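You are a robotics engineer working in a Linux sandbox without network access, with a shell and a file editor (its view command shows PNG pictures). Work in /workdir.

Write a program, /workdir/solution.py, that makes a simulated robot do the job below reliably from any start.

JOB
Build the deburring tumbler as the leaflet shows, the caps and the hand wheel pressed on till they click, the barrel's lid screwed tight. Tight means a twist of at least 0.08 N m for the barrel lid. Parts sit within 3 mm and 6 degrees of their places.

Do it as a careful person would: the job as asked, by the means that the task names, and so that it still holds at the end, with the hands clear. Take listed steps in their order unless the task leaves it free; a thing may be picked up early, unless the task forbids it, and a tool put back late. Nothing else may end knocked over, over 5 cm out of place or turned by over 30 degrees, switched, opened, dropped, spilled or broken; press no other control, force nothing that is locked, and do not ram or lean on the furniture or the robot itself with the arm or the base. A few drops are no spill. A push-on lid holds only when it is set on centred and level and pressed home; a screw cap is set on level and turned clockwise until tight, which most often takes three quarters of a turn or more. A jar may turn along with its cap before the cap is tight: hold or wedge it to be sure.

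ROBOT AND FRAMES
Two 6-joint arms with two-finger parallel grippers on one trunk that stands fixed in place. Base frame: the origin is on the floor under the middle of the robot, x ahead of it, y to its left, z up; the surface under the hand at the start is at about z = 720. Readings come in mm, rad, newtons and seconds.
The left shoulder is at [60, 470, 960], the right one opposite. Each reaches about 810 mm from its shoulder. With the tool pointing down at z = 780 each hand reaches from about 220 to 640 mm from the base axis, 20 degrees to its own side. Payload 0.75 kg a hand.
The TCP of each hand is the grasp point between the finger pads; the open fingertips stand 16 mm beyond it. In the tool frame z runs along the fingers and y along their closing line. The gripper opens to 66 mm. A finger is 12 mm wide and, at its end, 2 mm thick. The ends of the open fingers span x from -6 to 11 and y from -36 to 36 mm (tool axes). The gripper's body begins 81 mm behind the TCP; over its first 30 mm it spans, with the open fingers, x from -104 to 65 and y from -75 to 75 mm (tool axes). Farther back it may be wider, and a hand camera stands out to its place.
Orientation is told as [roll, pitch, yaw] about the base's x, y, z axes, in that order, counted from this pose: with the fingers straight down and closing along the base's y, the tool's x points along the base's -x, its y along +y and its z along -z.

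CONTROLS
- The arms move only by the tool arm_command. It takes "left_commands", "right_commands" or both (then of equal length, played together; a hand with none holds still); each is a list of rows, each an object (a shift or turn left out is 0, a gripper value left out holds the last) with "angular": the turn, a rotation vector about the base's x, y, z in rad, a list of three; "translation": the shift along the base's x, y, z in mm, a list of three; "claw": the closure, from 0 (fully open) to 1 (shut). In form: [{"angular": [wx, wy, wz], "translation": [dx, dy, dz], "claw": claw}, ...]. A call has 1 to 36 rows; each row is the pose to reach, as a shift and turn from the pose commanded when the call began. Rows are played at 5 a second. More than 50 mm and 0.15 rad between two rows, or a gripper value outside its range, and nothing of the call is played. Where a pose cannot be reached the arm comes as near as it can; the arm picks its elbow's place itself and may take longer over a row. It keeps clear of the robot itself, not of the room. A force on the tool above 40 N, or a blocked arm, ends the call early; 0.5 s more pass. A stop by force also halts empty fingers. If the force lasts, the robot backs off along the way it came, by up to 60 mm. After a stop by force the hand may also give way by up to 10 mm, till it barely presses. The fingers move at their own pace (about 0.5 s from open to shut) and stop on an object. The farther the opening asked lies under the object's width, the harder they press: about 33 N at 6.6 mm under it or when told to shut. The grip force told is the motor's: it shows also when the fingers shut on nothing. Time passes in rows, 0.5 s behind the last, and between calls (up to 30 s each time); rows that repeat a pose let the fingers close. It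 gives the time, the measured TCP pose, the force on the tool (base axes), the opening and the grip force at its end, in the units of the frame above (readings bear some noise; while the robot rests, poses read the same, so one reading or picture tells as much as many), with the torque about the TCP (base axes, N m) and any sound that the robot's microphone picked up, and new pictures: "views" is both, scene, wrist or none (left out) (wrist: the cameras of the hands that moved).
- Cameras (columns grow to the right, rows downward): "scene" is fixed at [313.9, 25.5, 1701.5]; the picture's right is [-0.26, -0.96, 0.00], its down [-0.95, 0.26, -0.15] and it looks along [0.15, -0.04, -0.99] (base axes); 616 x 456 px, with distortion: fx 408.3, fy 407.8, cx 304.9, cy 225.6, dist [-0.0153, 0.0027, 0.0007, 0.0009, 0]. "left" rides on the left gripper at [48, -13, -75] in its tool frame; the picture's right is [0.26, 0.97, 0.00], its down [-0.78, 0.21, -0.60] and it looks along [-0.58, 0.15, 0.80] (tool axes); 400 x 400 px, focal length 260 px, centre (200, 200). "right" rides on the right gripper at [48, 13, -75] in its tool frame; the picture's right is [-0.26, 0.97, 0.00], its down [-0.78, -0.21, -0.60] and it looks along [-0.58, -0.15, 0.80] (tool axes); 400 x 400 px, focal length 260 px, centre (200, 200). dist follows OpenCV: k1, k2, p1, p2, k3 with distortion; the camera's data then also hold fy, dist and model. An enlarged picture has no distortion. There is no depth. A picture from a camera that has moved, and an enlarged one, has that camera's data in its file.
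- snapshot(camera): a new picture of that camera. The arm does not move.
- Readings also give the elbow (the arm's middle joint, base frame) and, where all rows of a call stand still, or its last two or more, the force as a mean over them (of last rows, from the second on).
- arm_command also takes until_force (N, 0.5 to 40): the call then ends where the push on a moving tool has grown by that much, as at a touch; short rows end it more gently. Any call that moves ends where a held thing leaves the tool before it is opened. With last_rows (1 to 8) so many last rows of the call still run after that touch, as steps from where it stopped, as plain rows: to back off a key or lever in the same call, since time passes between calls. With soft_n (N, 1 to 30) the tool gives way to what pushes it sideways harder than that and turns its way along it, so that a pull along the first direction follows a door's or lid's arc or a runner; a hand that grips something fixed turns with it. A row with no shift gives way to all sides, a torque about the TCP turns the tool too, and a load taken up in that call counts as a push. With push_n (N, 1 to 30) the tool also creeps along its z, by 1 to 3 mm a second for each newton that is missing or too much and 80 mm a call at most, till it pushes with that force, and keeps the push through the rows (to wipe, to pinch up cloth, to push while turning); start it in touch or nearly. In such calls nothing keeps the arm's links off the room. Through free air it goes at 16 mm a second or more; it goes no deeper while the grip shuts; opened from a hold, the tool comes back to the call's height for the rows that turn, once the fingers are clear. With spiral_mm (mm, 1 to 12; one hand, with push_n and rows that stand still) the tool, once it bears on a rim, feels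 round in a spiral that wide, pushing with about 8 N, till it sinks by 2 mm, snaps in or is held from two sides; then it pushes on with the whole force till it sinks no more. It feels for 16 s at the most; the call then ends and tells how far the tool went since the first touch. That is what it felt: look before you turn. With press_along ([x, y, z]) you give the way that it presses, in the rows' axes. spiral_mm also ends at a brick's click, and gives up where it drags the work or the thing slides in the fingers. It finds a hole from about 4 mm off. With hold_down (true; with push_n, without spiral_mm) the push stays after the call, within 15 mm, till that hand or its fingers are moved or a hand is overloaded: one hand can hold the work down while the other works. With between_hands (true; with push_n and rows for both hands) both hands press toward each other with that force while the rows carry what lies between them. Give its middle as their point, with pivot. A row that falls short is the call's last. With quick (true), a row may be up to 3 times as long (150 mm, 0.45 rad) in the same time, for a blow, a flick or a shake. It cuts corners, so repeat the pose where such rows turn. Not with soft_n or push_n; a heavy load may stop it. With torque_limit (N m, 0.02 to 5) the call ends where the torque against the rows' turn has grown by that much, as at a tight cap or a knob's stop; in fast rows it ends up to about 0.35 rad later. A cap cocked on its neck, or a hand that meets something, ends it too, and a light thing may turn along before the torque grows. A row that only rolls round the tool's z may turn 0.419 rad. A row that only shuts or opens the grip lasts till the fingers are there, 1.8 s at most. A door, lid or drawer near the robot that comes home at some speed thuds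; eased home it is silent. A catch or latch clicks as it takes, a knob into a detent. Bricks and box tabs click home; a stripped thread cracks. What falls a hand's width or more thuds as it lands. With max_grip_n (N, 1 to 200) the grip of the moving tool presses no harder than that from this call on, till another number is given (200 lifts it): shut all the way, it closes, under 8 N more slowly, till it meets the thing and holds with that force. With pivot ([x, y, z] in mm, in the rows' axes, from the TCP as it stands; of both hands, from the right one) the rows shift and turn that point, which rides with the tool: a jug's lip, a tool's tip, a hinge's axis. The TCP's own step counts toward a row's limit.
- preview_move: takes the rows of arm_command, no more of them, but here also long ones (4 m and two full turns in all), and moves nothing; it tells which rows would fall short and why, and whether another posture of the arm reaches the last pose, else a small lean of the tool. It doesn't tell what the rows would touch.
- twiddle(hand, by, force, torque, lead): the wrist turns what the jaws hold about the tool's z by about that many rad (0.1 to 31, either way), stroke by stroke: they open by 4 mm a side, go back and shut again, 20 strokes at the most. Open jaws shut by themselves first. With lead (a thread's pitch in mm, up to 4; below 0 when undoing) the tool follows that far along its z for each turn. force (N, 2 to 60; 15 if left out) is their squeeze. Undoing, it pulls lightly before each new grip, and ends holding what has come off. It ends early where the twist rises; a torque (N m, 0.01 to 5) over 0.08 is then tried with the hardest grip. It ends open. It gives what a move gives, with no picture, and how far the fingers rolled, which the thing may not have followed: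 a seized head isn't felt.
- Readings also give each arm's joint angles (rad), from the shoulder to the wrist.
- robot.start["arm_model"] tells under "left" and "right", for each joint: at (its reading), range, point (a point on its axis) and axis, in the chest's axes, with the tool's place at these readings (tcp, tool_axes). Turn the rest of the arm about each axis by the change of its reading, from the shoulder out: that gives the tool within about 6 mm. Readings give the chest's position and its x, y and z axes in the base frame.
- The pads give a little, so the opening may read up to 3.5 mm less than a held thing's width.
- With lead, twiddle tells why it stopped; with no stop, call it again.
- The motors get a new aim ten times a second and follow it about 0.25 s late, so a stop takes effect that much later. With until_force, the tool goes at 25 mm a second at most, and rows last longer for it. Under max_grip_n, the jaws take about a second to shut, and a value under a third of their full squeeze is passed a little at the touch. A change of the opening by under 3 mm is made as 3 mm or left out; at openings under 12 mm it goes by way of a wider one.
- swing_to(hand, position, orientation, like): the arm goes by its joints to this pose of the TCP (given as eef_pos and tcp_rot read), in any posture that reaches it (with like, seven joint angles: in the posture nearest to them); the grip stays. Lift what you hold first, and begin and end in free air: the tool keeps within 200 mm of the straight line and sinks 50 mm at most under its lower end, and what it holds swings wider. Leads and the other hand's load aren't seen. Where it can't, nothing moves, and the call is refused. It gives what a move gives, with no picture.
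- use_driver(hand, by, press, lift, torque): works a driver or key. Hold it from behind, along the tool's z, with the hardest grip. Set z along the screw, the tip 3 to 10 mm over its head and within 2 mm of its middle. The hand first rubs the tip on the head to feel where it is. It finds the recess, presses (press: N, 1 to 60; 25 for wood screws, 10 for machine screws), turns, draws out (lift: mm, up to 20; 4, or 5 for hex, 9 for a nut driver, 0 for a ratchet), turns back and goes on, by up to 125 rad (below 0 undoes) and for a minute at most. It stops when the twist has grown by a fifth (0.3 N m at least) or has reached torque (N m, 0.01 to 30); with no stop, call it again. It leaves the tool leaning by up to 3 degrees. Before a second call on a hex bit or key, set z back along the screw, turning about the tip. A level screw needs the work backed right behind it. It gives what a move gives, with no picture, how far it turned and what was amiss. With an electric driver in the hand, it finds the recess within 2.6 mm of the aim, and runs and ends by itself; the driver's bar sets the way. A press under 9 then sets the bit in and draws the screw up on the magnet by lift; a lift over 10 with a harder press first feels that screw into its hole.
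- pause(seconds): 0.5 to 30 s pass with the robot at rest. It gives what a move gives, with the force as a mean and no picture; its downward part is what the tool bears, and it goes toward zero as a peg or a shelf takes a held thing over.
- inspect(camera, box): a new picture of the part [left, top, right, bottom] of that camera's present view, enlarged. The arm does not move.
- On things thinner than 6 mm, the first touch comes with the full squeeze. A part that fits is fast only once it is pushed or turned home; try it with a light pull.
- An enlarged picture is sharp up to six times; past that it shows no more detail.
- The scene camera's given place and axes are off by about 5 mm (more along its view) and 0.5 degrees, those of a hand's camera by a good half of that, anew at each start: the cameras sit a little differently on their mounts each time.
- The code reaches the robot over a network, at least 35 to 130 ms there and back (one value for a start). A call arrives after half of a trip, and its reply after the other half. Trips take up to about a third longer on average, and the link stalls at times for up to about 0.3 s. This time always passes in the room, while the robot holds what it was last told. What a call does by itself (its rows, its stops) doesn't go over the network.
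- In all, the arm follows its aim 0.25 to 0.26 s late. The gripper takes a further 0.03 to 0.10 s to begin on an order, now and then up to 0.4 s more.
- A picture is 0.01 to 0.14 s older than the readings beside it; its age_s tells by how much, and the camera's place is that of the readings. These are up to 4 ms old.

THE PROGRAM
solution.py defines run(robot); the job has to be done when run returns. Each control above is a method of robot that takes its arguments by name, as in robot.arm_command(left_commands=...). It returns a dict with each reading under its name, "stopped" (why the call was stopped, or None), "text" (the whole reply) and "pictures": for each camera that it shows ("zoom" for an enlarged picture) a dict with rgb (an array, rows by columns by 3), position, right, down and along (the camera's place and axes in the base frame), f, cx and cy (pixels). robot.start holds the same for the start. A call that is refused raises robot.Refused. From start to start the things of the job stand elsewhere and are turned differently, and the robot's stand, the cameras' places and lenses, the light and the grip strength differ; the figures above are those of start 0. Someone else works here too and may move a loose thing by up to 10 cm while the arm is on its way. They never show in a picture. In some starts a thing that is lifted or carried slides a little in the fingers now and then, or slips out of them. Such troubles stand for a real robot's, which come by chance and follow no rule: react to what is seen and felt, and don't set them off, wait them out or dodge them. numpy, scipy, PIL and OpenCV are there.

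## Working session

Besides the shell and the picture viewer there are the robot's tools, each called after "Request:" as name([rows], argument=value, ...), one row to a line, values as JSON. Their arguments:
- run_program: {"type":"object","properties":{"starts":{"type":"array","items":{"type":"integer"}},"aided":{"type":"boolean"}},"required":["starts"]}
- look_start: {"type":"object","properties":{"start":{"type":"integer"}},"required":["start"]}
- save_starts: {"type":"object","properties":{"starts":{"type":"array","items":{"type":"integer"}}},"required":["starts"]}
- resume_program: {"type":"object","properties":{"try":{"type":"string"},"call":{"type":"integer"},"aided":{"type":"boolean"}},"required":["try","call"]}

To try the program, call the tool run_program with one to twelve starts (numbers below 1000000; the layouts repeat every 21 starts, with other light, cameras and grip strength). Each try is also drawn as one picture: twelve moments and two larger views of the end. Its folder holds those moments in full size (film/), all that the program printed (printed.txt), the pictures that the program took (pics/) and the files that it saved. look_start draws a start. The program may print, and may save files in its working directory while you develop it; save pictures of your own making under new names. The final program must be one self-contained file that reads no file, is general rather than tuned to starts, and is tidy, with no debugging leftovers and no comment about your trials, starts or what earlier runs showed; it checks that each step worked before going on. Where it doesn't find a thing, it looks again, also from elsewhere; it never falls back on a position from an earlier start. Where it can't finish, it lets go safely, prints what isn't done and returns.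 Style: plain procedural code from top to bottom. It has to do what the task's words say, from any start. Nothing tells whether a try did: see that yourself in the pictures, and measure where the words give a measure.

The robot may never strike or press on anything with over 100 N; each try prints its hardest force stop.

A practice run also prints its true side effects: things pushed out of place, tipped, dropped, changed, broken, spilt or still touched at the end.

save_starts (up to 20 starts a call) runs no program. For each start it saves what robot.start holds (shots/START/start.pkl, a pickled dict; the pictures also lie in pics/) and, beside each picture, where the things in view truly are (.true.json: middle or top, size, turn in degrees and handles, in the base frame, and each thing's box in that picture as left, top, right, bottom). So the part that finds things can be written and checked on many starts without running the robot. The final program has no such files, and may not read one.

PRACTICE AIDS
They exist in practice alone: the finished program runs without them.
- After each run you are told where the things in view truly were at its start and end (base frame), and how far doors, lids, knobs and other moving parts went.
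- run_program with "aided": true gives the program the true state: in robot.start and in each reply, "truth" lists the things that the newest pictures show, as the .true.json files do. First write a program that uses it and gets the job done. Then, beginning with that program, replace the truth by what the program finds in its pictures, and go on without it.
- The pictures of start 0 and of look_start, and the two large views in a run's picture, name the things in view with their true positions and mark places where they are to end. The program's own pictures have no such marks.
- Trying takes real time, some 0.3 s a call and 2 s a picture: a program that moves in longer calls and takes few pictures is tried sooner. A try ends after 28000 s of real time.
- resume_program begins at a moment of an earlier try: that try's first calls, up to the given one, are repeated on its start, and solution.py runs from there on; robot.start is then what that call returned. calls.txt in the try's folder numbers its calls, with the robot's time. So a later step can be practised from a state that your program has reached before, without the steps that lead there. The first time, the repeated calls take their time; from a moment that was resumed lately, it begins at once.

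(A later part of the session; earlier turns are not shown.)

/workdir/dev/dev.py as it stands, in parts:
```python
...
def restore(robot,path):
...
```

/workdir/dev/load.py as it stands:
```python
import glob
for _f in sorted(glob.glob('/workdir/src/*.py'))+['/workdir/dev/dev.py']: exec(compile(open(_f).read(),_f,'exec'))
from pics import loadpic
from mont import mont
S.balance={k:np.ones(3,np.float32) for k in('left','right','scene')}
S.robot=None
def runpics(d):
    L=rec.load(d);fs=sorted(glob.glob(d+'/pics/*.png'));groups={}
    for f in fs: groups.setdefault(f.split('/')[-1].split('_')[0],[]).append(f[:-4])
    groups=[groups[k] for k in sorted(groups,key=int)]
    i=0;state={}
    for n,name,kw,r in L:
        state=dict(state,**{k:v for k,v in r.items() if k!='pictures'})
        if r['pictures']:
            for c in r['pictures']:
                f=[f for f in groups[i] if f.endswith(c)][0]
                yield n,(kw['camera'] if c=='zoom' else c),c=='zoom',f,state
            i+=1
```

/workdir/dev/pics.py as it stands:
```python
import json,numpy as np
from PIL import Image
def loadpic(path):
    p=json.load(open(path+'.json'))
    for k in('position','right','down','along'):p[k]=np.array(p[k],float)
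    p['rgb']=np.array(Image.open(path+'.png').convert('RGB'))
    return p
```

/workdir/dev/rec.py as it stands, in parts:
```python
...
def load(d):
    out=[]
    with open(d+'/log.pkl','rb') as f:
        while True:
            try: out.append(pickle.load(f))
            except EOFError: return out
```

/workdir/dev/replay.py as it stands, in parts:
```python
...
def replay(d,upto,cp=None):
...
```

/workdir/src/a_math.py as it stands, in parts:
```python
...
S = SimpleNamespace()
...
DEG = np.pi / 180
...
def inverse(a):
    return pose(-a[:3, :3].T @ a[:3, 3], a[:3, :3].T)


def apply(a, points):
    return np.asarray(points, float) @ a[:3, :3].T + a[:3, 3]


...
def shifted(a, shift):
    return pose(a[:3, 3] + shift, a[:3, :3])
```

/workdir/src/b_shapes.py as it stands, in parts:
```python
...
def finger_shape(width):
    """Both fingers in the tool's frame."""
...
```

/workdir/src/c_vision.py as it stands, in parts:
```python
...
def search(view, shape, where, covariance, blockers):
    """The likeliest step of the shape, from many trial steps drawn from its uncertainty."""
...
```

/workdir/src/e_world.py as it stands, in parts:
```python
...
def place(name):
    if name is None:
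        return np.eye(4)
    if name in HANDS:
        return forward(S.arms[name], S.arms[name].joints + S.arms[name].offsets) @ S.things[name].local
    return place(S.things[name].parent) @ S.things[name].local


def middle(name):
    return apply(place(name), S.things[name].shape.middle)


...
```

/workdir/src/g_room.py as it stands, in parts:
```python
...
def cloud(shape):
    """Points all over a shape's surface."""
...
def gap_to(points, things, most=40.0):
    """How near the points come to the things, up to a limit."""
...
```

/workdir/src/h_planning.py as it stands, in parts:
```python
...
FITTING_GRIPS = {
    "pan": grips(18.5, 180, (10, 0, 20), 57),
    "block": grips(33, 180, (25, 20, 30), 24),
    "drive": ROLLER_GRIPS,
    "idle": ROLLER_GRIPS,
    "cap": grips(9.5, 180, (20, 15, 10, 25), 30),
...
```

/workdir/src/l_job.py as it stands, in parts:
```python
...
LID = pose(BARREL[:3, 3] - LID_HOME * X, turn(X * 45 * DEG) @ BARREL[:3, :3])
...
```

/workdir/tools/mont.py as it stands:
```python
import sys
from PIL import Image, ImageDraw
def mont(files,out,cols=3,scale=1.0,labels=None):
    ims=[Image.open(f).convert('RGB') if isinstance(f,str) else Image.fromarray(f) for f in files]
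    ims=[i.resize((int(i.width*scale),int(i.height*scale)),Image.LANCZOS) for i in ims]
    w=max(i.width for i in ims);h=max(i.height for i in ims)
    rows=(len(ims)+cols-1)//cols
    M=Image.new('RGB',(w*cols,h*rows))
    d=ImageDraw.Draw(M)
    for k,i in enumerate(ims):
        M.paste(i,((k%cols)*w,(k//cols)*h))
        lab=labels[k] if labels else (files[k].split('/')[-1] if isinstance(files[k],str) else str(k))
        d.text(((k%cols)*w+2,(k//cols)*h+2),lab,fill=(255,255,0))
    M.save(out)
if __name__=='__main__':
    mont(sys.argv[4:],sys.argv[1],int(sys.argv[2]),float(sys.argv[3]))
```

View /workdir/v/a.jpg

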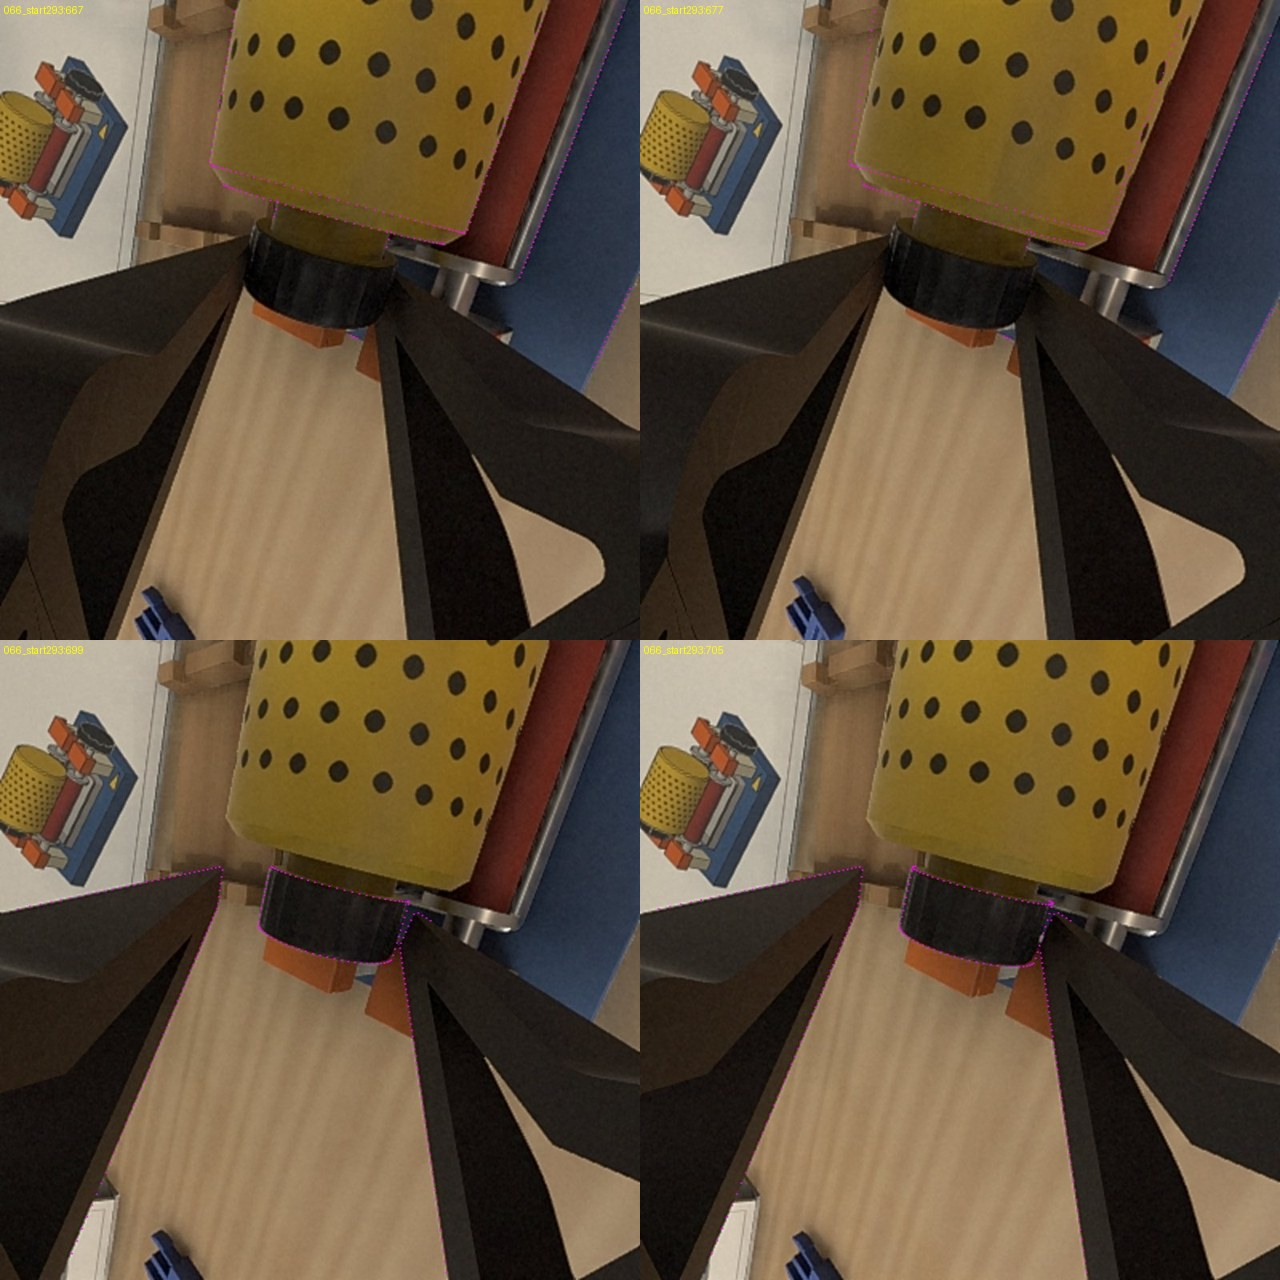

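```bash
cd /workdir && cat > /tmp/t6.py <<'EOF'
exec(open('/workdir/dev/load.py').read())
import re
def ax(t): 
    y,ti=t['yaw']*DEG,t['tilt']*DEG;return y,ti
rows=[]
for d in sorted(glob.glob('runs/05[5-7]*')+glob.glob('runs/06[146]*')):
    try: T=open(d+'/dev.txt').read()
    except Exception: continue
    m=re.search(r'\[(\d+)\] mouth',T);h=re.findall(r'\[(\d+)\] height ([\d.]+)',T)
    if not m or not h: continue
    by={n:q for n,_,_,q in rec.load(d)}
    def f(n):
        tr={x['name']:x for x in by[n].get('truth') or []}
        if 'barrel lid' not in tr: return None
        l=tr['barrel lid'];return (int((l['yaw']-135+90)%180-90),int(l['tilt']-90))
    n0=int(m[1]);n1=int(h[0][0])
    print(d[9:],[f(n) for n in(n0,n1-8,n1-6,n1-5,n1-4,n1-3)],[f(int(x[0])) for x in h[:3]],[round(float(x[1]),1) for x in h[:4]],len(h))
EOF
python3 /tmp/t6.py 2>&1 | sed 's/, /,/g' | cut -c1-150 | tail -68
```

```text
start205 [(1,0),(1,0),(6,-8),(5,-8),(0,1),(1,1)] [(1,1),(0,0),(0,0)] [89.5,89.3,89.0,88.6] 13
start206 [(0,-1),(0,-1),(2,-8),(2,-7),(0,0),(0,0)] [(0,0),(0,0),(0,-1)] [89.6,89.4,89.2,88.8] 13
start212 [(0,-1),(3,-8),(3,-8),(3,-8),(0,0),(0,0)] [(0,0),(0,0),(0,0)] [89.6,89.4,89.0,88.8] 13
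start216 [(1,-1),(1,-1),(9,-8),(10,-8),(0,0),(0,0)] [(0,0),(0,0),(0,0)] [89.7,89.4,89.0,88.7] 13
start217 [(1,-1),(1,-1),(6,-8),(6,-8),(0,0),(0,0)] [(0,0),(0,0),(0,0)] [89.5,89.3,89.0,88.7] 13
start219 [(1,-1),(6,-8),(6,-8),(6,-8),(-1,0),(0,0)] [(0,0),(0,0),(0,0)] [89.7,89.5,89.2,88.8] 13
start220 [(1,-1),(6,-8),(6,-8),(6,-7),(0,0),(0,0)] [(0,0),(0,0),(0,0)] [89.6,89.3,89.0,88.7] 13
start221 [(1,-1),(11,-8),(11,-8),(11,-8),(-1,0),(-1,0)] [(-1,0),(0,1),(0,0)] [89.4,89.1,88.8,88.5] 13
start222 [(1,0),(1,-1),(12,-8),(11,-8),(0,0),(0,1)] [(0,1),(0,0),(0,0)] [89.3,89.1,88.8,88.4] 13
start223 [(1,-1),(1,-1),(11,-8),(11,-7),(0,0),(0,0)] [(0,1),(0,1),(0,1)] [89.3,89.1,88.9,88.6] 13
start224 [(1,-1),(1,-1),(10,-8),(10,-8),(-1,0),(-1,1)] [(0,0),(0,0),(0,0)] [89.6,89.3,88.9,88.6] 13
start226 [(1,0),(5,-8),(5,-8),(6,-7),(0,1),(0,1)] [(1,1),(0,0),(0,0)] [89.5,89.3,89.0,88.7] 13
start227 [(0,0),(4,-7),(5,-7),(5,-7),(0,0),(0,0)] [(0,0),(0,0),(1,0)] [89.8,89.5,89.2,88.8] 13
start228 [(1,-2),(1,-2),(6,-8),(7,-8),(0,0),(0,0)] [(0,0),(-1,-1),(0,0)] [89.3,89.0,88.7,88.4] 13
start229 [(1,-1),(7,-8),(7,-8),(7,-8),(0,0),(0,0)] [(0,0),(0,0),(0,0)] [89.7,89.4,89.1,88.9] 13
start231 [(0,0),(0,0),(5,-7),(5,-7),(0,0),(0,0)] [(0,0),(0,0),(0,0)] [89.4,89.4,89.0,88.7] 13
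start232 [(0,1),(0,1),(9,-7),(8,-6),(0,0),(0,0)] [(0,0),(0,0),(0,0)] [89.7,89.6,89.3,89.0] 13
start233 [(0,-1),(0,-8),(0,-8),(0,-8),(-1,0),(0,0)] [(0,0),(0,0),(0,0)] [89.5,89.3,88.9,88.6] 13
start234 [(0,0),(0,0),(7,-7),(7,-7),(0,1),(0,1)] [(0,1),(0,0),(0,0)] [89.5,89.3,89.1,88.8] 13
start236 [(0,0),(11,-7),(11,-7),(11,-7),(-1,1),(-1,1)] [(-1,1),(0,0),(0,0)] [89.6,89.5,89.2,89.0] 12
start237 [(0,0),(8,-7),(9,-7),(9,-7),(0,0),(0,0)] [(0,0),(0,0),(0,-1)] [89.8,89.6,89.3,88.9] 13
start238 [(1,-1),(1,-1),(6,-8),(6,-8),(-1,0),(-1,0)] [(-1,0),(-1,-1),(0,-1)] [89.4,89.1,88.8,88.5] 13
start239 [(0,0),(8,-7),(8,-7),(8,-7),(0,0),(0,1)] [(0,0),(0,1),(0,0)] [89.0,88.7,88.5,88.2] 13
start240 [(1,-1),(1,-1),(6,-8),(7,-8),(0,0),(0,0)] [(0,0),(0,0),(0,0)] [89.6,89.3,89.0,88.7] 13
start241 [(0,0),(0,0),(6,-7),(6,-7),(0,0),(0,0)] [(0,0),(0,0),(0,0)] [89.7,89.4,89.2,88.9] 13
start242 [(1,-1),(11,-7),(11,-7),(11,-7),(0,0),(0,0)] [(0,0),(0,1),(0,0)] [89.7,89.5,89.1,88.8] 13
start243 [(1,-1),(1,-1),(11,-8),(11,-7),(0,0),(0,0)] [(0,0),(0,0),(0,0)] [89.7,89.4,89.1,88.7] 13
start244 [(1,-1),(1,-1),(11,-8),(11,-8),(0,0),(0,0)] [(0,0),(0,0),(0,0)] [89.5,89.3,88.9,88.7] 13
start246 [(1,-3),(3,-10),(3,-10),(3,-10),(1,-3),(1,-3)] [(1,-3),(0,-1),(0,-1)] [90.0,88.9,88.3,87.9] 13
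start261 [(1,-1),(1,-1),(6,-7),(6,-7),(0,0),(0,0)] [(0,0),(0,0),(0,0)] [89.7,89.5,89.3,88.9] 13
start262 [(1,-1),(1,-1),(6,-8),(7,-8),(0,0),(0,1)] [(0,0),(0,-1),(1,0)] [89.4,89.3,88.9,88.6] 13
start263 [(2,-1),(11,-8),(12,-8),(12,-8),(0,0),(0,0)] [(0,0),(0,0),(0,0)] [89.3,89.0,88.7,88.4] 13
start264 [(1,-1),(12,-8),(12,-8),(12,-8),(0,0),(0,1)] [(0,0),(0,0),(0,1)] [89.2,89.0,88.6,88.3] 13
start266 [(2,0),(2,0),(14,-8),(14,-8),(-1,0),(-1,0)] [(-1,0),(0,0),(0,0)] [89.4,89.1,88.8,88.5] 13
start268 [(1,-1),(6,-7),(6,-8),(6,-8),(0,0),(0,0)] [(0,0),(0,0),(0,-1)] [89.5,89.2,88.9,88.6] 13
start269 [(0,0),(0,0),(5,-6),(5,-6),(0,1),(0,1)] [(0,1),(0,0),(0,0)] [89.8,89.6,89.3,89.0] 13
start270 [(1,-1),(1,-1),(7,-8),(7,-8),(0,0),(0,0)] [(0,0),(0,0),(0,0)] [89.6,89.4,89.1,88.8] 13
start271 [(1,-1),(7,-8),(7,-8),(7,-8),(-1,0),(-1,0)] [(0,0),(-1,-1),(0,0)] [89.5,89.2,88.9,88.5] 13
start272 [(1,-1),(1,-1),(12,-8),(12,-8),(0,0),(0,0)] [(0,0),(-1,0),(0,0)] [89.5,89.2,88.9,88.6] 13
start273 [(1,-1),(1,-1),(6,-8),(6,-8),(0,0),(0,0)] [(0,0),(0,-1),(0,-1)] [89.7,89.4,89.1,88.7] 13
start274 [(0,1),(9,-6),(9,-6),(9,-6),(-1,0),(-1,0)] [(0,0),(0,0),(0,-1)] [89.6,89.4,89.1,88.8] 13
start275 [(-1,-1),(0,-8),(-1,-8),(0,-8),(0,0),(0,0)] [(0,0),(0,0),(0,0)] [89.5,89.3,89.0,88.6] 13
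start276 [(0,0),(7,-7),(7,-7),(7,-7),(0,0),(0,0)] [(0,0),(0,0),(0,0)] [89.6,89.4,89.1,88.8] 13
start277 [(1,-1),(6,-8),(6,-8),(7,-8),(0,1),(0,1)] [(0,1),(0,0),(0,0)] [89.4,89.2,88.9,88.7] 13
start278 [(2,-2),(12,-8),(12,-8),(12,-8),(-1,1),(-1,1)] [(0,1),(0,0),(0,0)] [89.1,88.9,88.6,88.3] 13
start279 [(1,-1),(1,-1),(10,-8),(10,-8),(0,0),(0,0)] [(0,0),(0,0),(0,0)] [89.5,89.2,88.8,88.5] 13
start280 [(0,0),(5,-7),(6,-8),(6,-8),(0,0),(0,0)] [(0,0),(0,0),(0,0)] [89.4,89.1,88.9,88.5] 13
start281 [(1,-1),(6,-8),(7,-8),(7,-8),(0,0),(0,0)] [(0,0),(0,0),(0,-1)] [89.8,89.5,89.2,88.8] 13
start282 [(1,-1),(6,-8),(6,-8),(6,-7),(-1,1),(0,1)] [(-1,1),(0,0),(0,0)] [89.5,89.3,89.0,88.7] 13
start283 [(0,-1),(5,-8),(5,-7),(5,-7),(0,0),(0,0)] [(0,0),(0,1),(0,0)] [89.4,89.1,88.8,88.4] 13
start284 [(2,-1),(12,-8),(12,-8),(12,-8),(0,0),(0,0)] [(0,0),(0,0),(0,0)] [89.5,89.2,88.9,88.5] 13
start285 [(0,0),(0,0),(11,-8),(11,-7),(0,0),(0,0)] [(0,0),(0,0),(-1,1)] [89.5,89.2,88.8,88.5] 13
start286 [(2,-1),(12,-9),(13,-8),(13,-9),(0,-1),(0,-1)] [(0,-1),(0,0),(0,0)] [89.3,89.0,88.8,88.4] 13
start287 [(1,0),(9,-7),(9,-7),(9,-7),(-1,0),(-1,0)] [(-1,0),(0,0),(0,0)] [89.4,89.3,89.0,88.6] 13
start288 [(0,0),(4,-7),(4,-7),(5,-7),(-1,0),(0,0)] [(0,0),(0,0),(-1,0)] [89.6,89.3,89.0,88.7] 13
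start289 [(0,0),(0,0),(5,-7),(5,-7),(0,0),(0,0)] [(0,0),(0,0),(0,0)] [89.2,89.0,88.8,88.4] 13
start290 [(1,-1),(6,-8),(6,-8),(6,-8),(-1,-1),(0,0)] [(0,0),(0,0),(0,0)] [89.5,89.3,89.0,88.6] 13
start291 [(1,-1),(1,-1),(6,-8),(7,-8),(0,0),(0,0)] [(0,0),(0,0),(0,0)] [89.6,89.3,89.0,88.7] 13
start292 [(1,-1),(0,-1),(6,-8),(6,-8),(0,0),(0,0)] [(0,0),(0,-1),(0,0)] [89.6,89.4,89.0,88.7] 13
start293 [(1,0),(11,-7),(11,-7),(11,-7),(-7,5),(-7,5)] [(-7,5)] [90.8] 1
start294 [(1,-1),(6,-8),(6,-8),(6,-7),(0,0),(0,0)] [(0,0),(0,0),(0,0)] [89.7,89.4,89.0,88.8] 13
start295 [(0,0),(9,-7),(9,-7),(9,-7),(0,0),(0,0)] [(0,0),(0,-1),(0,0)] [89.6,89.4,89.1,88.8] 13
start296 [(0,0),(0,0),(-2,-8),(-1,-8),(0,0),(1,0)] [(0,0),(1,1),(1,1)] [89.5,89.2,88.9,88.6] 13
```

```bash
cd /workdir && cat > /tmp/t7.py <<'EOF'
exec(open('/workdir/dev/replay.py').read())
class R: pass
restore(R(),'runs/066_start293/cp_13lid_687.pkl')
g=FITTING_GRIPS['lid'][0]
for dx in(0,-4.5):
  tool=place('base')@shifted(LID,X*dx)@g.tool
  for w in(33,38,40,42,44,47):
    print(dx,w,{n:round(gap_to(apply(tool,cloud(finger_shape(w))),[(S.things[n].shape,inverse(place(n)),middle(n))]),1) for n in('cap 1','cap 2','cap 3','cap 4','drive','idle','barrel')})
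for n,name,kw,q in rec.load('runs/066_start293'):
    if 691<=n<=705 and name=='arm_command': print(n,q['left_eef_pos'],q['left_tcp_rot'],np.round(q['left_joint angles'],3),np.round(kw['left_commands'][-1]['translation'],1))
EOF
python3 /tmp/t7.py 2>&1 | cut -c1-170
```

```text
0 33 {'cap 1': 40.0, 'cap 2': 12.9, 'cap 3': 4.3, 'cap 4': 40.0, 'drive': 6.0, 'idle': 18.6, 'barrel': 0.5}
0 38 {'cap 1': 40.0, 'cap 2': 14.6, 'cap 3': 3.0, 'cap 4': 40.0, 'drive': 4.3, 'idle': 19.2, 'barrel': 0.5}
0 40 {'cap 1': 40.0, 'cap 2': 15.4, 'cap 3': 2.4, 'cap 4': 40.0, 'drive': 2.6, 'idle': 19.7, 'barrel': 0.5}
0 42 {'cap 1': 40.0, 'cap 2': 16.1, 'cap 3': 2.0, 'cap 4': 40.0, 'drive': 2.5, 'idle': 20.3, 'barrel': 0.5}
0 44 {'cap 1': 40.0, 'cap 2': 16.8, 'cap 3': 1.6, 'cap 4': 40.0, 'drive': 2.0, 'idle': 20.8, 'barrel': 0.5}
0 47 {'cap 1': 40.0, 'cap 2': 17.8, 'cap 3': 0.9, 'cap 4': 40.0, 'drive': 0.8, 'idle': 21.7, 'barrel': 0.5}
-4.5 33 {'cap 1': 40.0, 'cap 2': 12.9, 'cap 3': 2.0, 'cap 4': 40.0, 'drive': 7.4, 'idle': 18.6, 'barrel': 3.2}
-4.5 38 {'cap 1': 40.0, 'cap 2': 14.6, 'cap 3': 1.7, 'cap 4': 40.0, 'drive': 4.7, 'idle': 19.2, 'barrel': 5.0}
-4.5 40 {'cap 1': 40.0, 'cap 2': 15.4, 'cap 3': 0.5, 'cap 4': 40.0, 'drive': 3.9, 'idle': 19.7, 'barrel': 5.0}
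-4.5 42 {'cap 1': 40.0, 'cap 2': 16.1, 'cap 3': -0.2, 'cap 4': 40.0, 'drive': 2.5, 'idle': 20.3, 'barrel': 5.0}
-4.5 44 {'cap 1': 40.0, 'cap 2': 16.8, 'cap 3': 0.1, 'cap 4': 40.0, 'drive': 2.0, 'idle': 20.8, 'barrel': 5.0}
-4.5 47 {'cap 1': 40.0, 'cap 2': 17.8, 'cap 3': -0.5, 'cap 4': 40.0, 'drive': 0.5, 'idle': 21.7, 'barrel': 5.0}
691 [521.6, -31.2, 833.0] [-0.824, 0.22, 0.541] [0.72 0.93 0.   1.09 0.85 0.51 0.73] [0. 0. 0.]
692 [525.3, -39.0, 826.2] [-0.829, 0.218, 0.543] [0.73 0.97 0.   1.03 0.83 0.51 0.76] [ 2.1 -7.7 -9. ]
693 [531.0, -60.3, 810.5] [-0.84, 0.218, 0.541] [0.75 1.07 0.   0.87 0.77 0.53 0.84] [  5.1 -20.4 -18.1]
694 [530.9, -60.3, 810.2] [-0.836, 0.224, 0.545] [0.75 1.07 0.   0.87 0.76 0.53 0.85] [ 0.3  1.8 -2. ]
695 [531.1, -60.5, 810.3] [-0.837, 0.223, 0.543] [0.74 1.08 0.   0.87 0.76 0.53 0.85] [ 0.9 -0.   0.1]
696 [530.9, -60.6, 810.6] [-0.839, 0.218, 0.536] [0.74 1.08 0.   0.87 0.77 0.53 0.83] [ 0.5 -0.5 10.4]
697 [530.8, -60.7, 810.2] [-0.838, 0.224, 0.538] [0.74 1.08 0.   0.86 0.77 0.53 0.84] [ -2.1   1.7 -13.4]
698 [530.9, -60.6, 810.3] [-0.836, 0.223, 0.539] [0.74 1.08 0.   0.86 0.77 0.53 0.84] [ 2.7 -1.8 13.4]
700 [531.4, -61.0, 810.4] [-0.838, 0.223, 0.539] [0.74 1.08 0.   0.86 0.77 0.53 0.84] [ -1.7  -0.2 -11.6]
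701 [531.4, -61.3, 810.3] [-0.841, 0.224, 0.536] [0.74 1.08 0.   0.86 0.77 0.53 0.84] [-1.1  0.8 -2.1]
702 [531.1, -61.1, 810.0] [-0.838, 0.229, 0.534] [0.74 1.08 0.   0.85 0.77 0.54 0.84] [-0.7  0.7 -1.3]
703 [531.5, -61.9, 810.0] [-0.843, 0.223, 0.54] [0.75 1.08 0.   0.86 0.77 0.53 0.84] [ 1.6 -3.2 13.4]
704 [531.3, -61.8, 810.0] [-0.841, 0.223, 0.54] [0.75 1.08 0.   0.86 0.77 0.53 0.84] [ 0.3  1.1 -0.2]
```

```bash
cd /workdir && ls && wc -l src/*.py && cat src/j_fitting.py
```

```text
bak
calib.pkl
dev
exp
pics
runs
shots
solution.py
src
start0
tools
truth0.pkl
v
    86 src/a_math.py
   144 src/b_shapes.py
   223 src/c_vision.py
    88 src/d_arms.py
   229 src/e_world.py
   177 src/f_motion.py
   106 src/g_room.py
   234 src/h_planning.py
   251 src/i_handling.py
   339 src/j_fitting.py
   407 src/k_finding.py
   233 src/l_job.py
  2517 total

# ---------------------------------------------------------------- fitting parts
# A part is lowered leaning and a little beside its place, so that one edge dips in.  It is then slid along till
# that edge meets its wall, where the rest follows.  Shifts, leans (degrees) and forces are in the base's axes.

def posed(name, goal, shift, lean=(0, 0)):
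    """The tool's pose that holds a part so far from its goal, with its top leaning toward x and y."""
    rotation = turn(np.array([-lean[1], lean[0], 0]) * DEG)
    return tool_for(name, place("base") @ pose(goal[:3, 3] + shift, rotation @ goal[:3, :3]))


def offset(name, goal):
    return (inverse(place("base")) @ place(name))[:3, 3] - goal[:3, 3]


def hover(name, goal, shift, lean, way=Z):
    """Brings a held part to just before its place, and looks at both."""
    hand = carrier(name)
    travel(hand, posed(name, goal, shift + way * 22, lean))
    check_hold(name, hand_view(hand))
    move(hand, posed(name, goal, shift + way * 3, lean))
    view = hand_view(hand)
    stir("base", spread([0.2, 0.2, 0], [0, 0, 0.1]))
    if not seen(view, "base", 0.3):
        check_table()
    check_hold(name, view)
    trim(hand, posed(name, goal, shift, lean), 1.2)
    say("hover", offset(name, goal))


def guide(name, goal, shift, lean=(0, 0), force=(0, 0, 0)):
    """Leads a held part on while pushing it.  Gives how far it then is from its goal."""
    press(carrier(name), [posed(name, goal, shift, lean)], place("base")[:3, :3] @ force, place(name)[:3, 3])
    say("guide", shift, force, "->", offset(name, goal), place("base")[:3, :3].T @ S.readings[carrier(name) + "_contact_force"])
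    return offset(name, goal)


def poise(name, goal, shift, lean=(0, 0), above=0.0):
    """Brings a held part to an exact pose, by way of one a little higher."""
    guide(name, goal, np.array(shift) + Z * above, lean)
    trim(carrier(name), posed(name, goal, shift, lean), 0.8)
    say("poise", offset(name, goal))


def sink_pan(name, goal):
    lean = np.array([-2, -2.5])
    hover(name, goal, np.array([6, 3.5, 15]), lean)
    guide(name, goal, [6, 3.5, 9], lean)
    guide(name, goal, [6, 3.5, 8], lean, [0, 0, -3])
    guide(name, goal, [4.2, -1.5, 7.5], lean, [0, -2.5, -3.5])
    for x in (-4.2, -6):
        if guide(name, goal, [x, -1.5, 7], lean, [-1, -2.5, -3.5])[0] > x + 3:
            break
    if guide(name, goal, [-2, -1, 3], lean / 2, [0, -1, -3.5])[2] > 7:
        return False
    return guide(name, goal, [0, 0, -1], force=[0, 0, -5])[2] < 2


def sink_block(name, goal):
    way, height = np.sign(goal[:3, 3]) * [-1, 1, 1], 11.1 - 0.8 * S.misses
    lean = way[:2] * [12, 8]
    hover(name, goal, way * [-3, -3, 16], lean)
    poise(name, goal, way * [-3, -3, height], lean, 1.5)
    guide(name, goal, way * [-3, 2.5, height - 0.8], lean)
    guide(name, goal, way * [1.8, 2.5, height - 1.4], lean)
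    guide(name, goal, way * [1.7, 1.2, 7.5], lean / 2, [0, 0, -3])
    if guide(name, goal, way * [1, 0.5, 3], force=[0, 0, -3])[2] > 7.5:
        return False
    return guide(name, goal, [0, 0, -1], force=[0, 0, -5])[2] < 2.8


def lay_roller(name, goal):
    lean = np.array([-7, 0])
    hover(name, goal, np.array([4.0, 0, 25]), lean)
    guide(name, goal, [4, 0, 12], lean)
    guide(name, goal, [-2.5, 0, 11], lean)
    guide(name, goal, [-2, 0, 1])
    return guide(name, goal, [0, 0, -1], force=[0, 0, -3])[2] < 2.5


def click_cap(name, goal):
    side = np.sign(goal[1, 3])
    lean = np.array([0, 14 * side])
    hover(name, goal, np.array([0, 3.0 * side, 16]), lean)
    poise(name, goal, [0, 3 * side, 9.3], lean, 2)
    poise(name, goal, [0, -1.8 * side, 9.3], lean, 0.5)
    poise(name, goal, [0, -1.5 * side, 6.5], lean / 2)
    if guide(name, goal, [0, -1.8 * side, 4.8], lean * -0.15)[2] > 8.3 or guide(name, goal, [0, -side, 3])[2] > 7:
        return False
    poise(name, goal, [0, 0, 3.5])
    for force in range(3, 34, 3):
        guide(name, goal, [0, 0, -1 - force / 10], force=[0, 0, -force])
        if clicked() or norm(S.readings["right_contact_force"]) > 35:
            break
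    return clicked()


def look(hand, *names):
    view = hand_view(hand)
    return all([seen(view, name, 0.4) for name in names])


def brace_roller():
    """The left hand grips the drive roller, far from the wheel."""
    spot, things, options = apply(place("base"), [-30, -21, 47.3]), obstacles("left", ["drive"]), []
    for spin in (90, -90):
        for tilt in range(30, 61, 5):
            rotation = place("base")[:3, :3] @ aimed(90 * DEG, tilt * DEG, spin * DEG)
            tool = pose(spot - rotation @ PAD, rotation)
            fingers, body = hand_gaps(tool, 28, things)
            if fingers > 0.5 and body > 8:
                options.append((strain("left", tool) + tilt / 30, spin, tool))
    effort, _, tool = min(options, key=lambda option: option[:2], default=(np.inf, 0, None))
    if effort == np.inf:
        raise Trouble("the left hand cannot get at the drive roller")
    local = inverse(place("base")) @ tool
    travel("left", backed(tool, 45), claw=1 - 28 / 66)
    look("left", "base", "drive")
    move("left", backed(place("base") @ local, 14))
    look("left", "base", "drive")
    trim("left", backed(place("base") @ local, 14))
    move("left", place("base") @ local, 5)
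    trim("left", place("base") @ local)
    shut("left", 18)
    relax("left")


def push_together(forces, points, rests):
    """Each hand pushes with its force, and makes up for how far it has drifted across the roller."""
    aims, axes = {}, place("base")[:3, :3]
    for hand, force, point, rest, across in zip(HANDS, forces, points, rests, ([0, 0.5, 0], [0, 0.5, 0.5])):
        arm = S.arms[hand]
        drift = axes @ (axes.T @ difference(place(hand), rest)[:3] * across)
        arm.wish = joints_for(hand, shifted(forward(arm, arm.wish + arm.offsets) @ S.things[hand].local, -drift), arm.wish)
        arm.bias = bias_for(arm, axes @ force, point)
        aims[hand] = at_rest(arm, arm.wish) + arm.bias
    count = int(max(abs(aims[hand] - S.arms[hand].aim).max() for hand in HANDS) / 0.008) + 2
    return command({hand: np.linspace(S.arms[hand].aim, aims[hand], count + 1)[1:] for hand in HANDS})


def push_wheel(name, goal):
    lean = np.array([-10, 0])
    hover(name, goal, np.array([17, 0, 1.5]), lean, X)
    guide(name, goal, [11.5, 0, 1.5], lean)
    guide(name, goal, [9, 0, -0.5], lean)
    guide(name, goal, [6, 0, -0.5])
    if guide(name, goal, [1.5, 0, 0], force=[-1.5, 0, 0])[0] > 6:
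        return False
    relax("right")
    brace_roller()
    points, rests = (apply(place("left"), PAD), place(name)[:3, 3]), [place(hand) for hand in HANDS]
    wishes = [S.arms[hand].wish for hand in HANDS]
    for force in range(2, 32, 2):
        side = min(force, 10.5)
        down = min(3 + force / 2 + 0.7 * (force - side), 23)
        reply = push_together(([side, 0, -down], [-force, 0, -1]), points, rests)
        say(force, down, offset(name, goal), S.readings["right_contact_force"], S.readings["left_contact_force"])
        if clicked() or reply["stopped"] or norm(offset(name, goal)) > 7 \
                or max(norm(reply[hand + "_contact_force"]) for hand in HANDS) > 35:
            break
    for hand, wish in zip(HANDS, wishes):
        S.arms[hand].wish = wish
    push_together(np.zeros((2, 3)), points, [place(hand) for hand in HANDS])
    relax("left")
    set_claw("left", 28)
    move("left", backed(place("left"), 45))
    park("left")
    if clicked() and look("right", "base") and find_held(name, hand_view("right")):
        poise(name, goal, X)
    return clicked()


def swivelled(goal, point, angle):
    """The barrel's pose with its neck raised by an angle about a point on it."""
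    return pose(apply(goal, point), turn(Y * angle)) @ pose(-apply(goal, point)) @ goal


def lay_barrel(name, goal):
    """The barrel comes down bottom first, then swivels in a lighter grip till it lies flat."""
    heel, pads, goal = [-23, 0, 0], apply(inverse(S.things[name].local), PAD), shifted(goal, -X)
    hover(name, swivelled(goal, heel, SLANT), np.array([0, 0, 7]), (0, 0))
    shut("right", 56, 18)
    say("light", S.readings["right_grip_force"], S.readings["right_grip_width"])
    guide(name, swivelled(goal, heel, SLANT), [0, 0, 0])
    rotation = place("right")[:3, :3]
    way = [pose(apply(place("base") @ swivelled(goal, heel, angle), pads) - rotation @ PAD, rotation)
           for angle in np.linspace(SLANT, 0, 4)[1:]]
    for part in (way[:2], way[2:]):
        press("right", part, -2 * Z, apply(place("right"), PAD))
        say("swivel", apply(inverse(place("base")) @ place("right"), PAD) - apply(goal, pads), S.readings["right_contact_force"])
    press("right", [shifted(way[-1], -Z)], -5 * Z, apply(place("right"), PAD))
    miss = apply(inverse(place("base")) @ place("right"), PAD) - apply(goal, pads)
    say("swivel", miss, S.readings["right_contact_force"])
    settle(name, "right", inverse(place("right")) @ place("base") @ shifted(goal, X * miss[0]), spread([0.5, 0.5, 1.5], 1))
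    return miss[2] < 3


# ---------------------------------------------------------------- the lid
# The left hand holds the lid still, and the right hand turns the barrel into it, stroke by stroke.  Meanwhile the
# barrel is kept just clear of the rollers, since a push down on it wedges them apart and tips the blocks.

CLEAR = np.array([-0.8, 0, 1.7])


def roll_pose(roll):
    """The right hand at the barrel, rolled about the barrel's axis."""
    return backed(place("base") @ pose([10, 0, AXIS + 0.7], turn(X * roll * DEG)) @ grips(0, 180, (18,), 56)[0].tool, 1.0)


def roll_hand(start, end):
    follow("right", straight("right", S.arms["right"].wish, [roll_pose(roll) for roll in np.linspace(start, end, 5)]), 12)


def face_barrel():
    """The right hand goes over the barrel on the rollers.  Gives how far the barrel's ends are from their places."""
    travel("right", backed(roll_pose(0), 45), claw=0.0)
    view = hand_view("right")
    observe(view, "base")
    if not seen(view, "barrel", 0.4, [stirred("barrel", spread(size, size)) for size in (0.7, 2.5)]):
        raise Trouble("the barrel is not seen on the rollers")
    ends = [[0, 0, 0], [0, 0, LID_HOME]]
    say("barrel", offset("barrel", BARREL), (apply(inverse(place("base")) @ place("barrel"), ends) - apply(BARREL, ends))[1], true("barrel"))
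    return apply(inverse(place("base")) @ place("barrel"), ends) - apply(BARREL, ends)


def hold_barrel():
    """Keeps the barrel between the flanges, just clear of the rollers."""
    trim(carrier("barrel"), posed("barrel", BARREL, CLEAR), 1.0, 3)
    say("held", offset("barrel", BARREL), true("barrel"))


def grip_barrel():
    move("right", roll_pose(0), 8)
    trim("right", roll_pose(0), 0.7)
    shut("right", 56)
    adopt("barrel", "right")
    shake("barrel", spread([0.3, 1, 0.5], [1, 0.3, 1]))
    look("right", "base", "barrel")
    say("grip", offset("barrel", BARREL))
    guide("barrel", BARREL, CLEAR)
    hold_barrel()
    relax("right")


def set_lid(name, goal):
    """Hooks the lid's near edge over the neck, and pushes the lid on."""
    way = goal[:3, 0]
    look("left", "barrel", name)
    mouth = pose(apply(inverse(place("base")) @ place("barrel"), [0, 0, 98]), goal[:3, :3])
    say("mouth", mouth[:3, 3])
    leaning = pose(mouth[:3, 3], turn(np.cross(way, X) * 10 * DEG) @ goal[:3, :3])
    poise(name, leaning, 3.5 * way - 5 * X)
    guide(name, leaning, 3.5 * way + 3 * X, force=X)
    guide(name, leaning, -1.5 * way + 3 * X, force=2 * X - 3 * way)
    guide(name, mouth, -0.5 * way + 7 * X, force=3 * X)
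    if guide(name, mouth, 7 * X, force=3 * X)[0] > 3.5:
        return True
    guide(name, mouth, -8 * X)
    return False


def lid_height():
    """How far the lid's rim is from the barrel's bottom, as the left camera sees it."""
    loosen("barrel", spread([0.1, 0.1, 0.5], [0.1, 0.1, 0]))
    shake("lid", spread(0.1, [0.2, 1, 0.2]))
    view = snapshot("left")
    observe(view, "base")
    if not seen(view, "barrel"):
        raise Trouble("the barrel is not in line with the lid")
    return -S.things["barrel"].local[2, 3]


def twist():
    """The torque between the hands, about the barrel's axis."""
    return place("base")[:3, 0] @ np.subtract(S.readings["right_wrist_torque"], S.readings["left_wrist_torque"]) / 2


def tighten():
    """Turns the barrel till the lid is drawn home and the twist rises.  Tells whether it came to that."""
    settle("barrel", "lid", pose([0, 0, -90], turn(Z * 45 * DEG)), spread([0.3, 0.3, 2.5], [0.5, 0.5, 0]))
    rolls, heights, twists = np.linspace(22, -22, 4), [], []
    relax("left")
    for stroke in range(36):
        set_claw("right", 64)
        heights.append(lid_height())
        home = heights[-1] < LID_HOME + 2.5 or heights[0] - heights[-1] > 3.5
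        say("height", heights[-1], offset("barrel", BARREL))
        if stroke > 7 and heights[-8] - heights[-1] < 0.5:
            return False
        hold_barrel()
        roll_hand(rolls[-1] if stroke else 0, rolls[0])
        shut("right", 56, 14)
        twists.append([])
        for start, end in zip(rolls, rolls[1:]):
            roll_hand(start, end)
            twists[-1].append(twist())
            say("twist", twists[-1][-1])
            free = np.median([earlier[len(twists[-1]) - 1] for earlier in twists[:-1]] + [0.18])
            if home and twists[-1][-1] > free + 0.17:
                return True
    return False


def finish_lid():
    """Tightens the lid, and lets go with both hands."""
    S.carried.pop("left", None)
    tight = tighten()
    set_claw("right", 66)
    height = lid_height()
    say("final height", height, tight)
    hold_barrel()
    move("right", backed(place("right"), 45))
    set_claw("left", 48)
    settle("barrel", "base", BARREL, spread([0.7, 0.7, 2], [1, 1, 0]))
    settle("lid", "barrel", pose([0, 0, height], turn(-Z * 45 * DEG)), spread([0.2, 0.2, 0.3], [0.3, 0.3, 0]))
    move("left", backed(place("left"), 45))
    park("left")
    return tight


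def screw_lid(name, goal):
    way = goal[:3, 0]
    hover(name, goal, -20 * X + 2 * way, (0, 0), way)
    face_barrel()
    grip_barrel()
    if not any(set_lid(name, goal) for _ in range(3)):
        let_go("barrel", "base", 66)
        park("right")
        return False
    return finish_lid()


def screw_lid_on(name, goal):
    """Goes on with a lid that is on the neck already."""
    put(name, "base", place("base") @ shifted(goal, offset(name, goal)), spread(1, 1))
    grasp(name, "left", FITTING_GRIPS["lid"][0])
    face_barrel()
    move("right", roll_pose(0), 8)
    return finish_lid()
```

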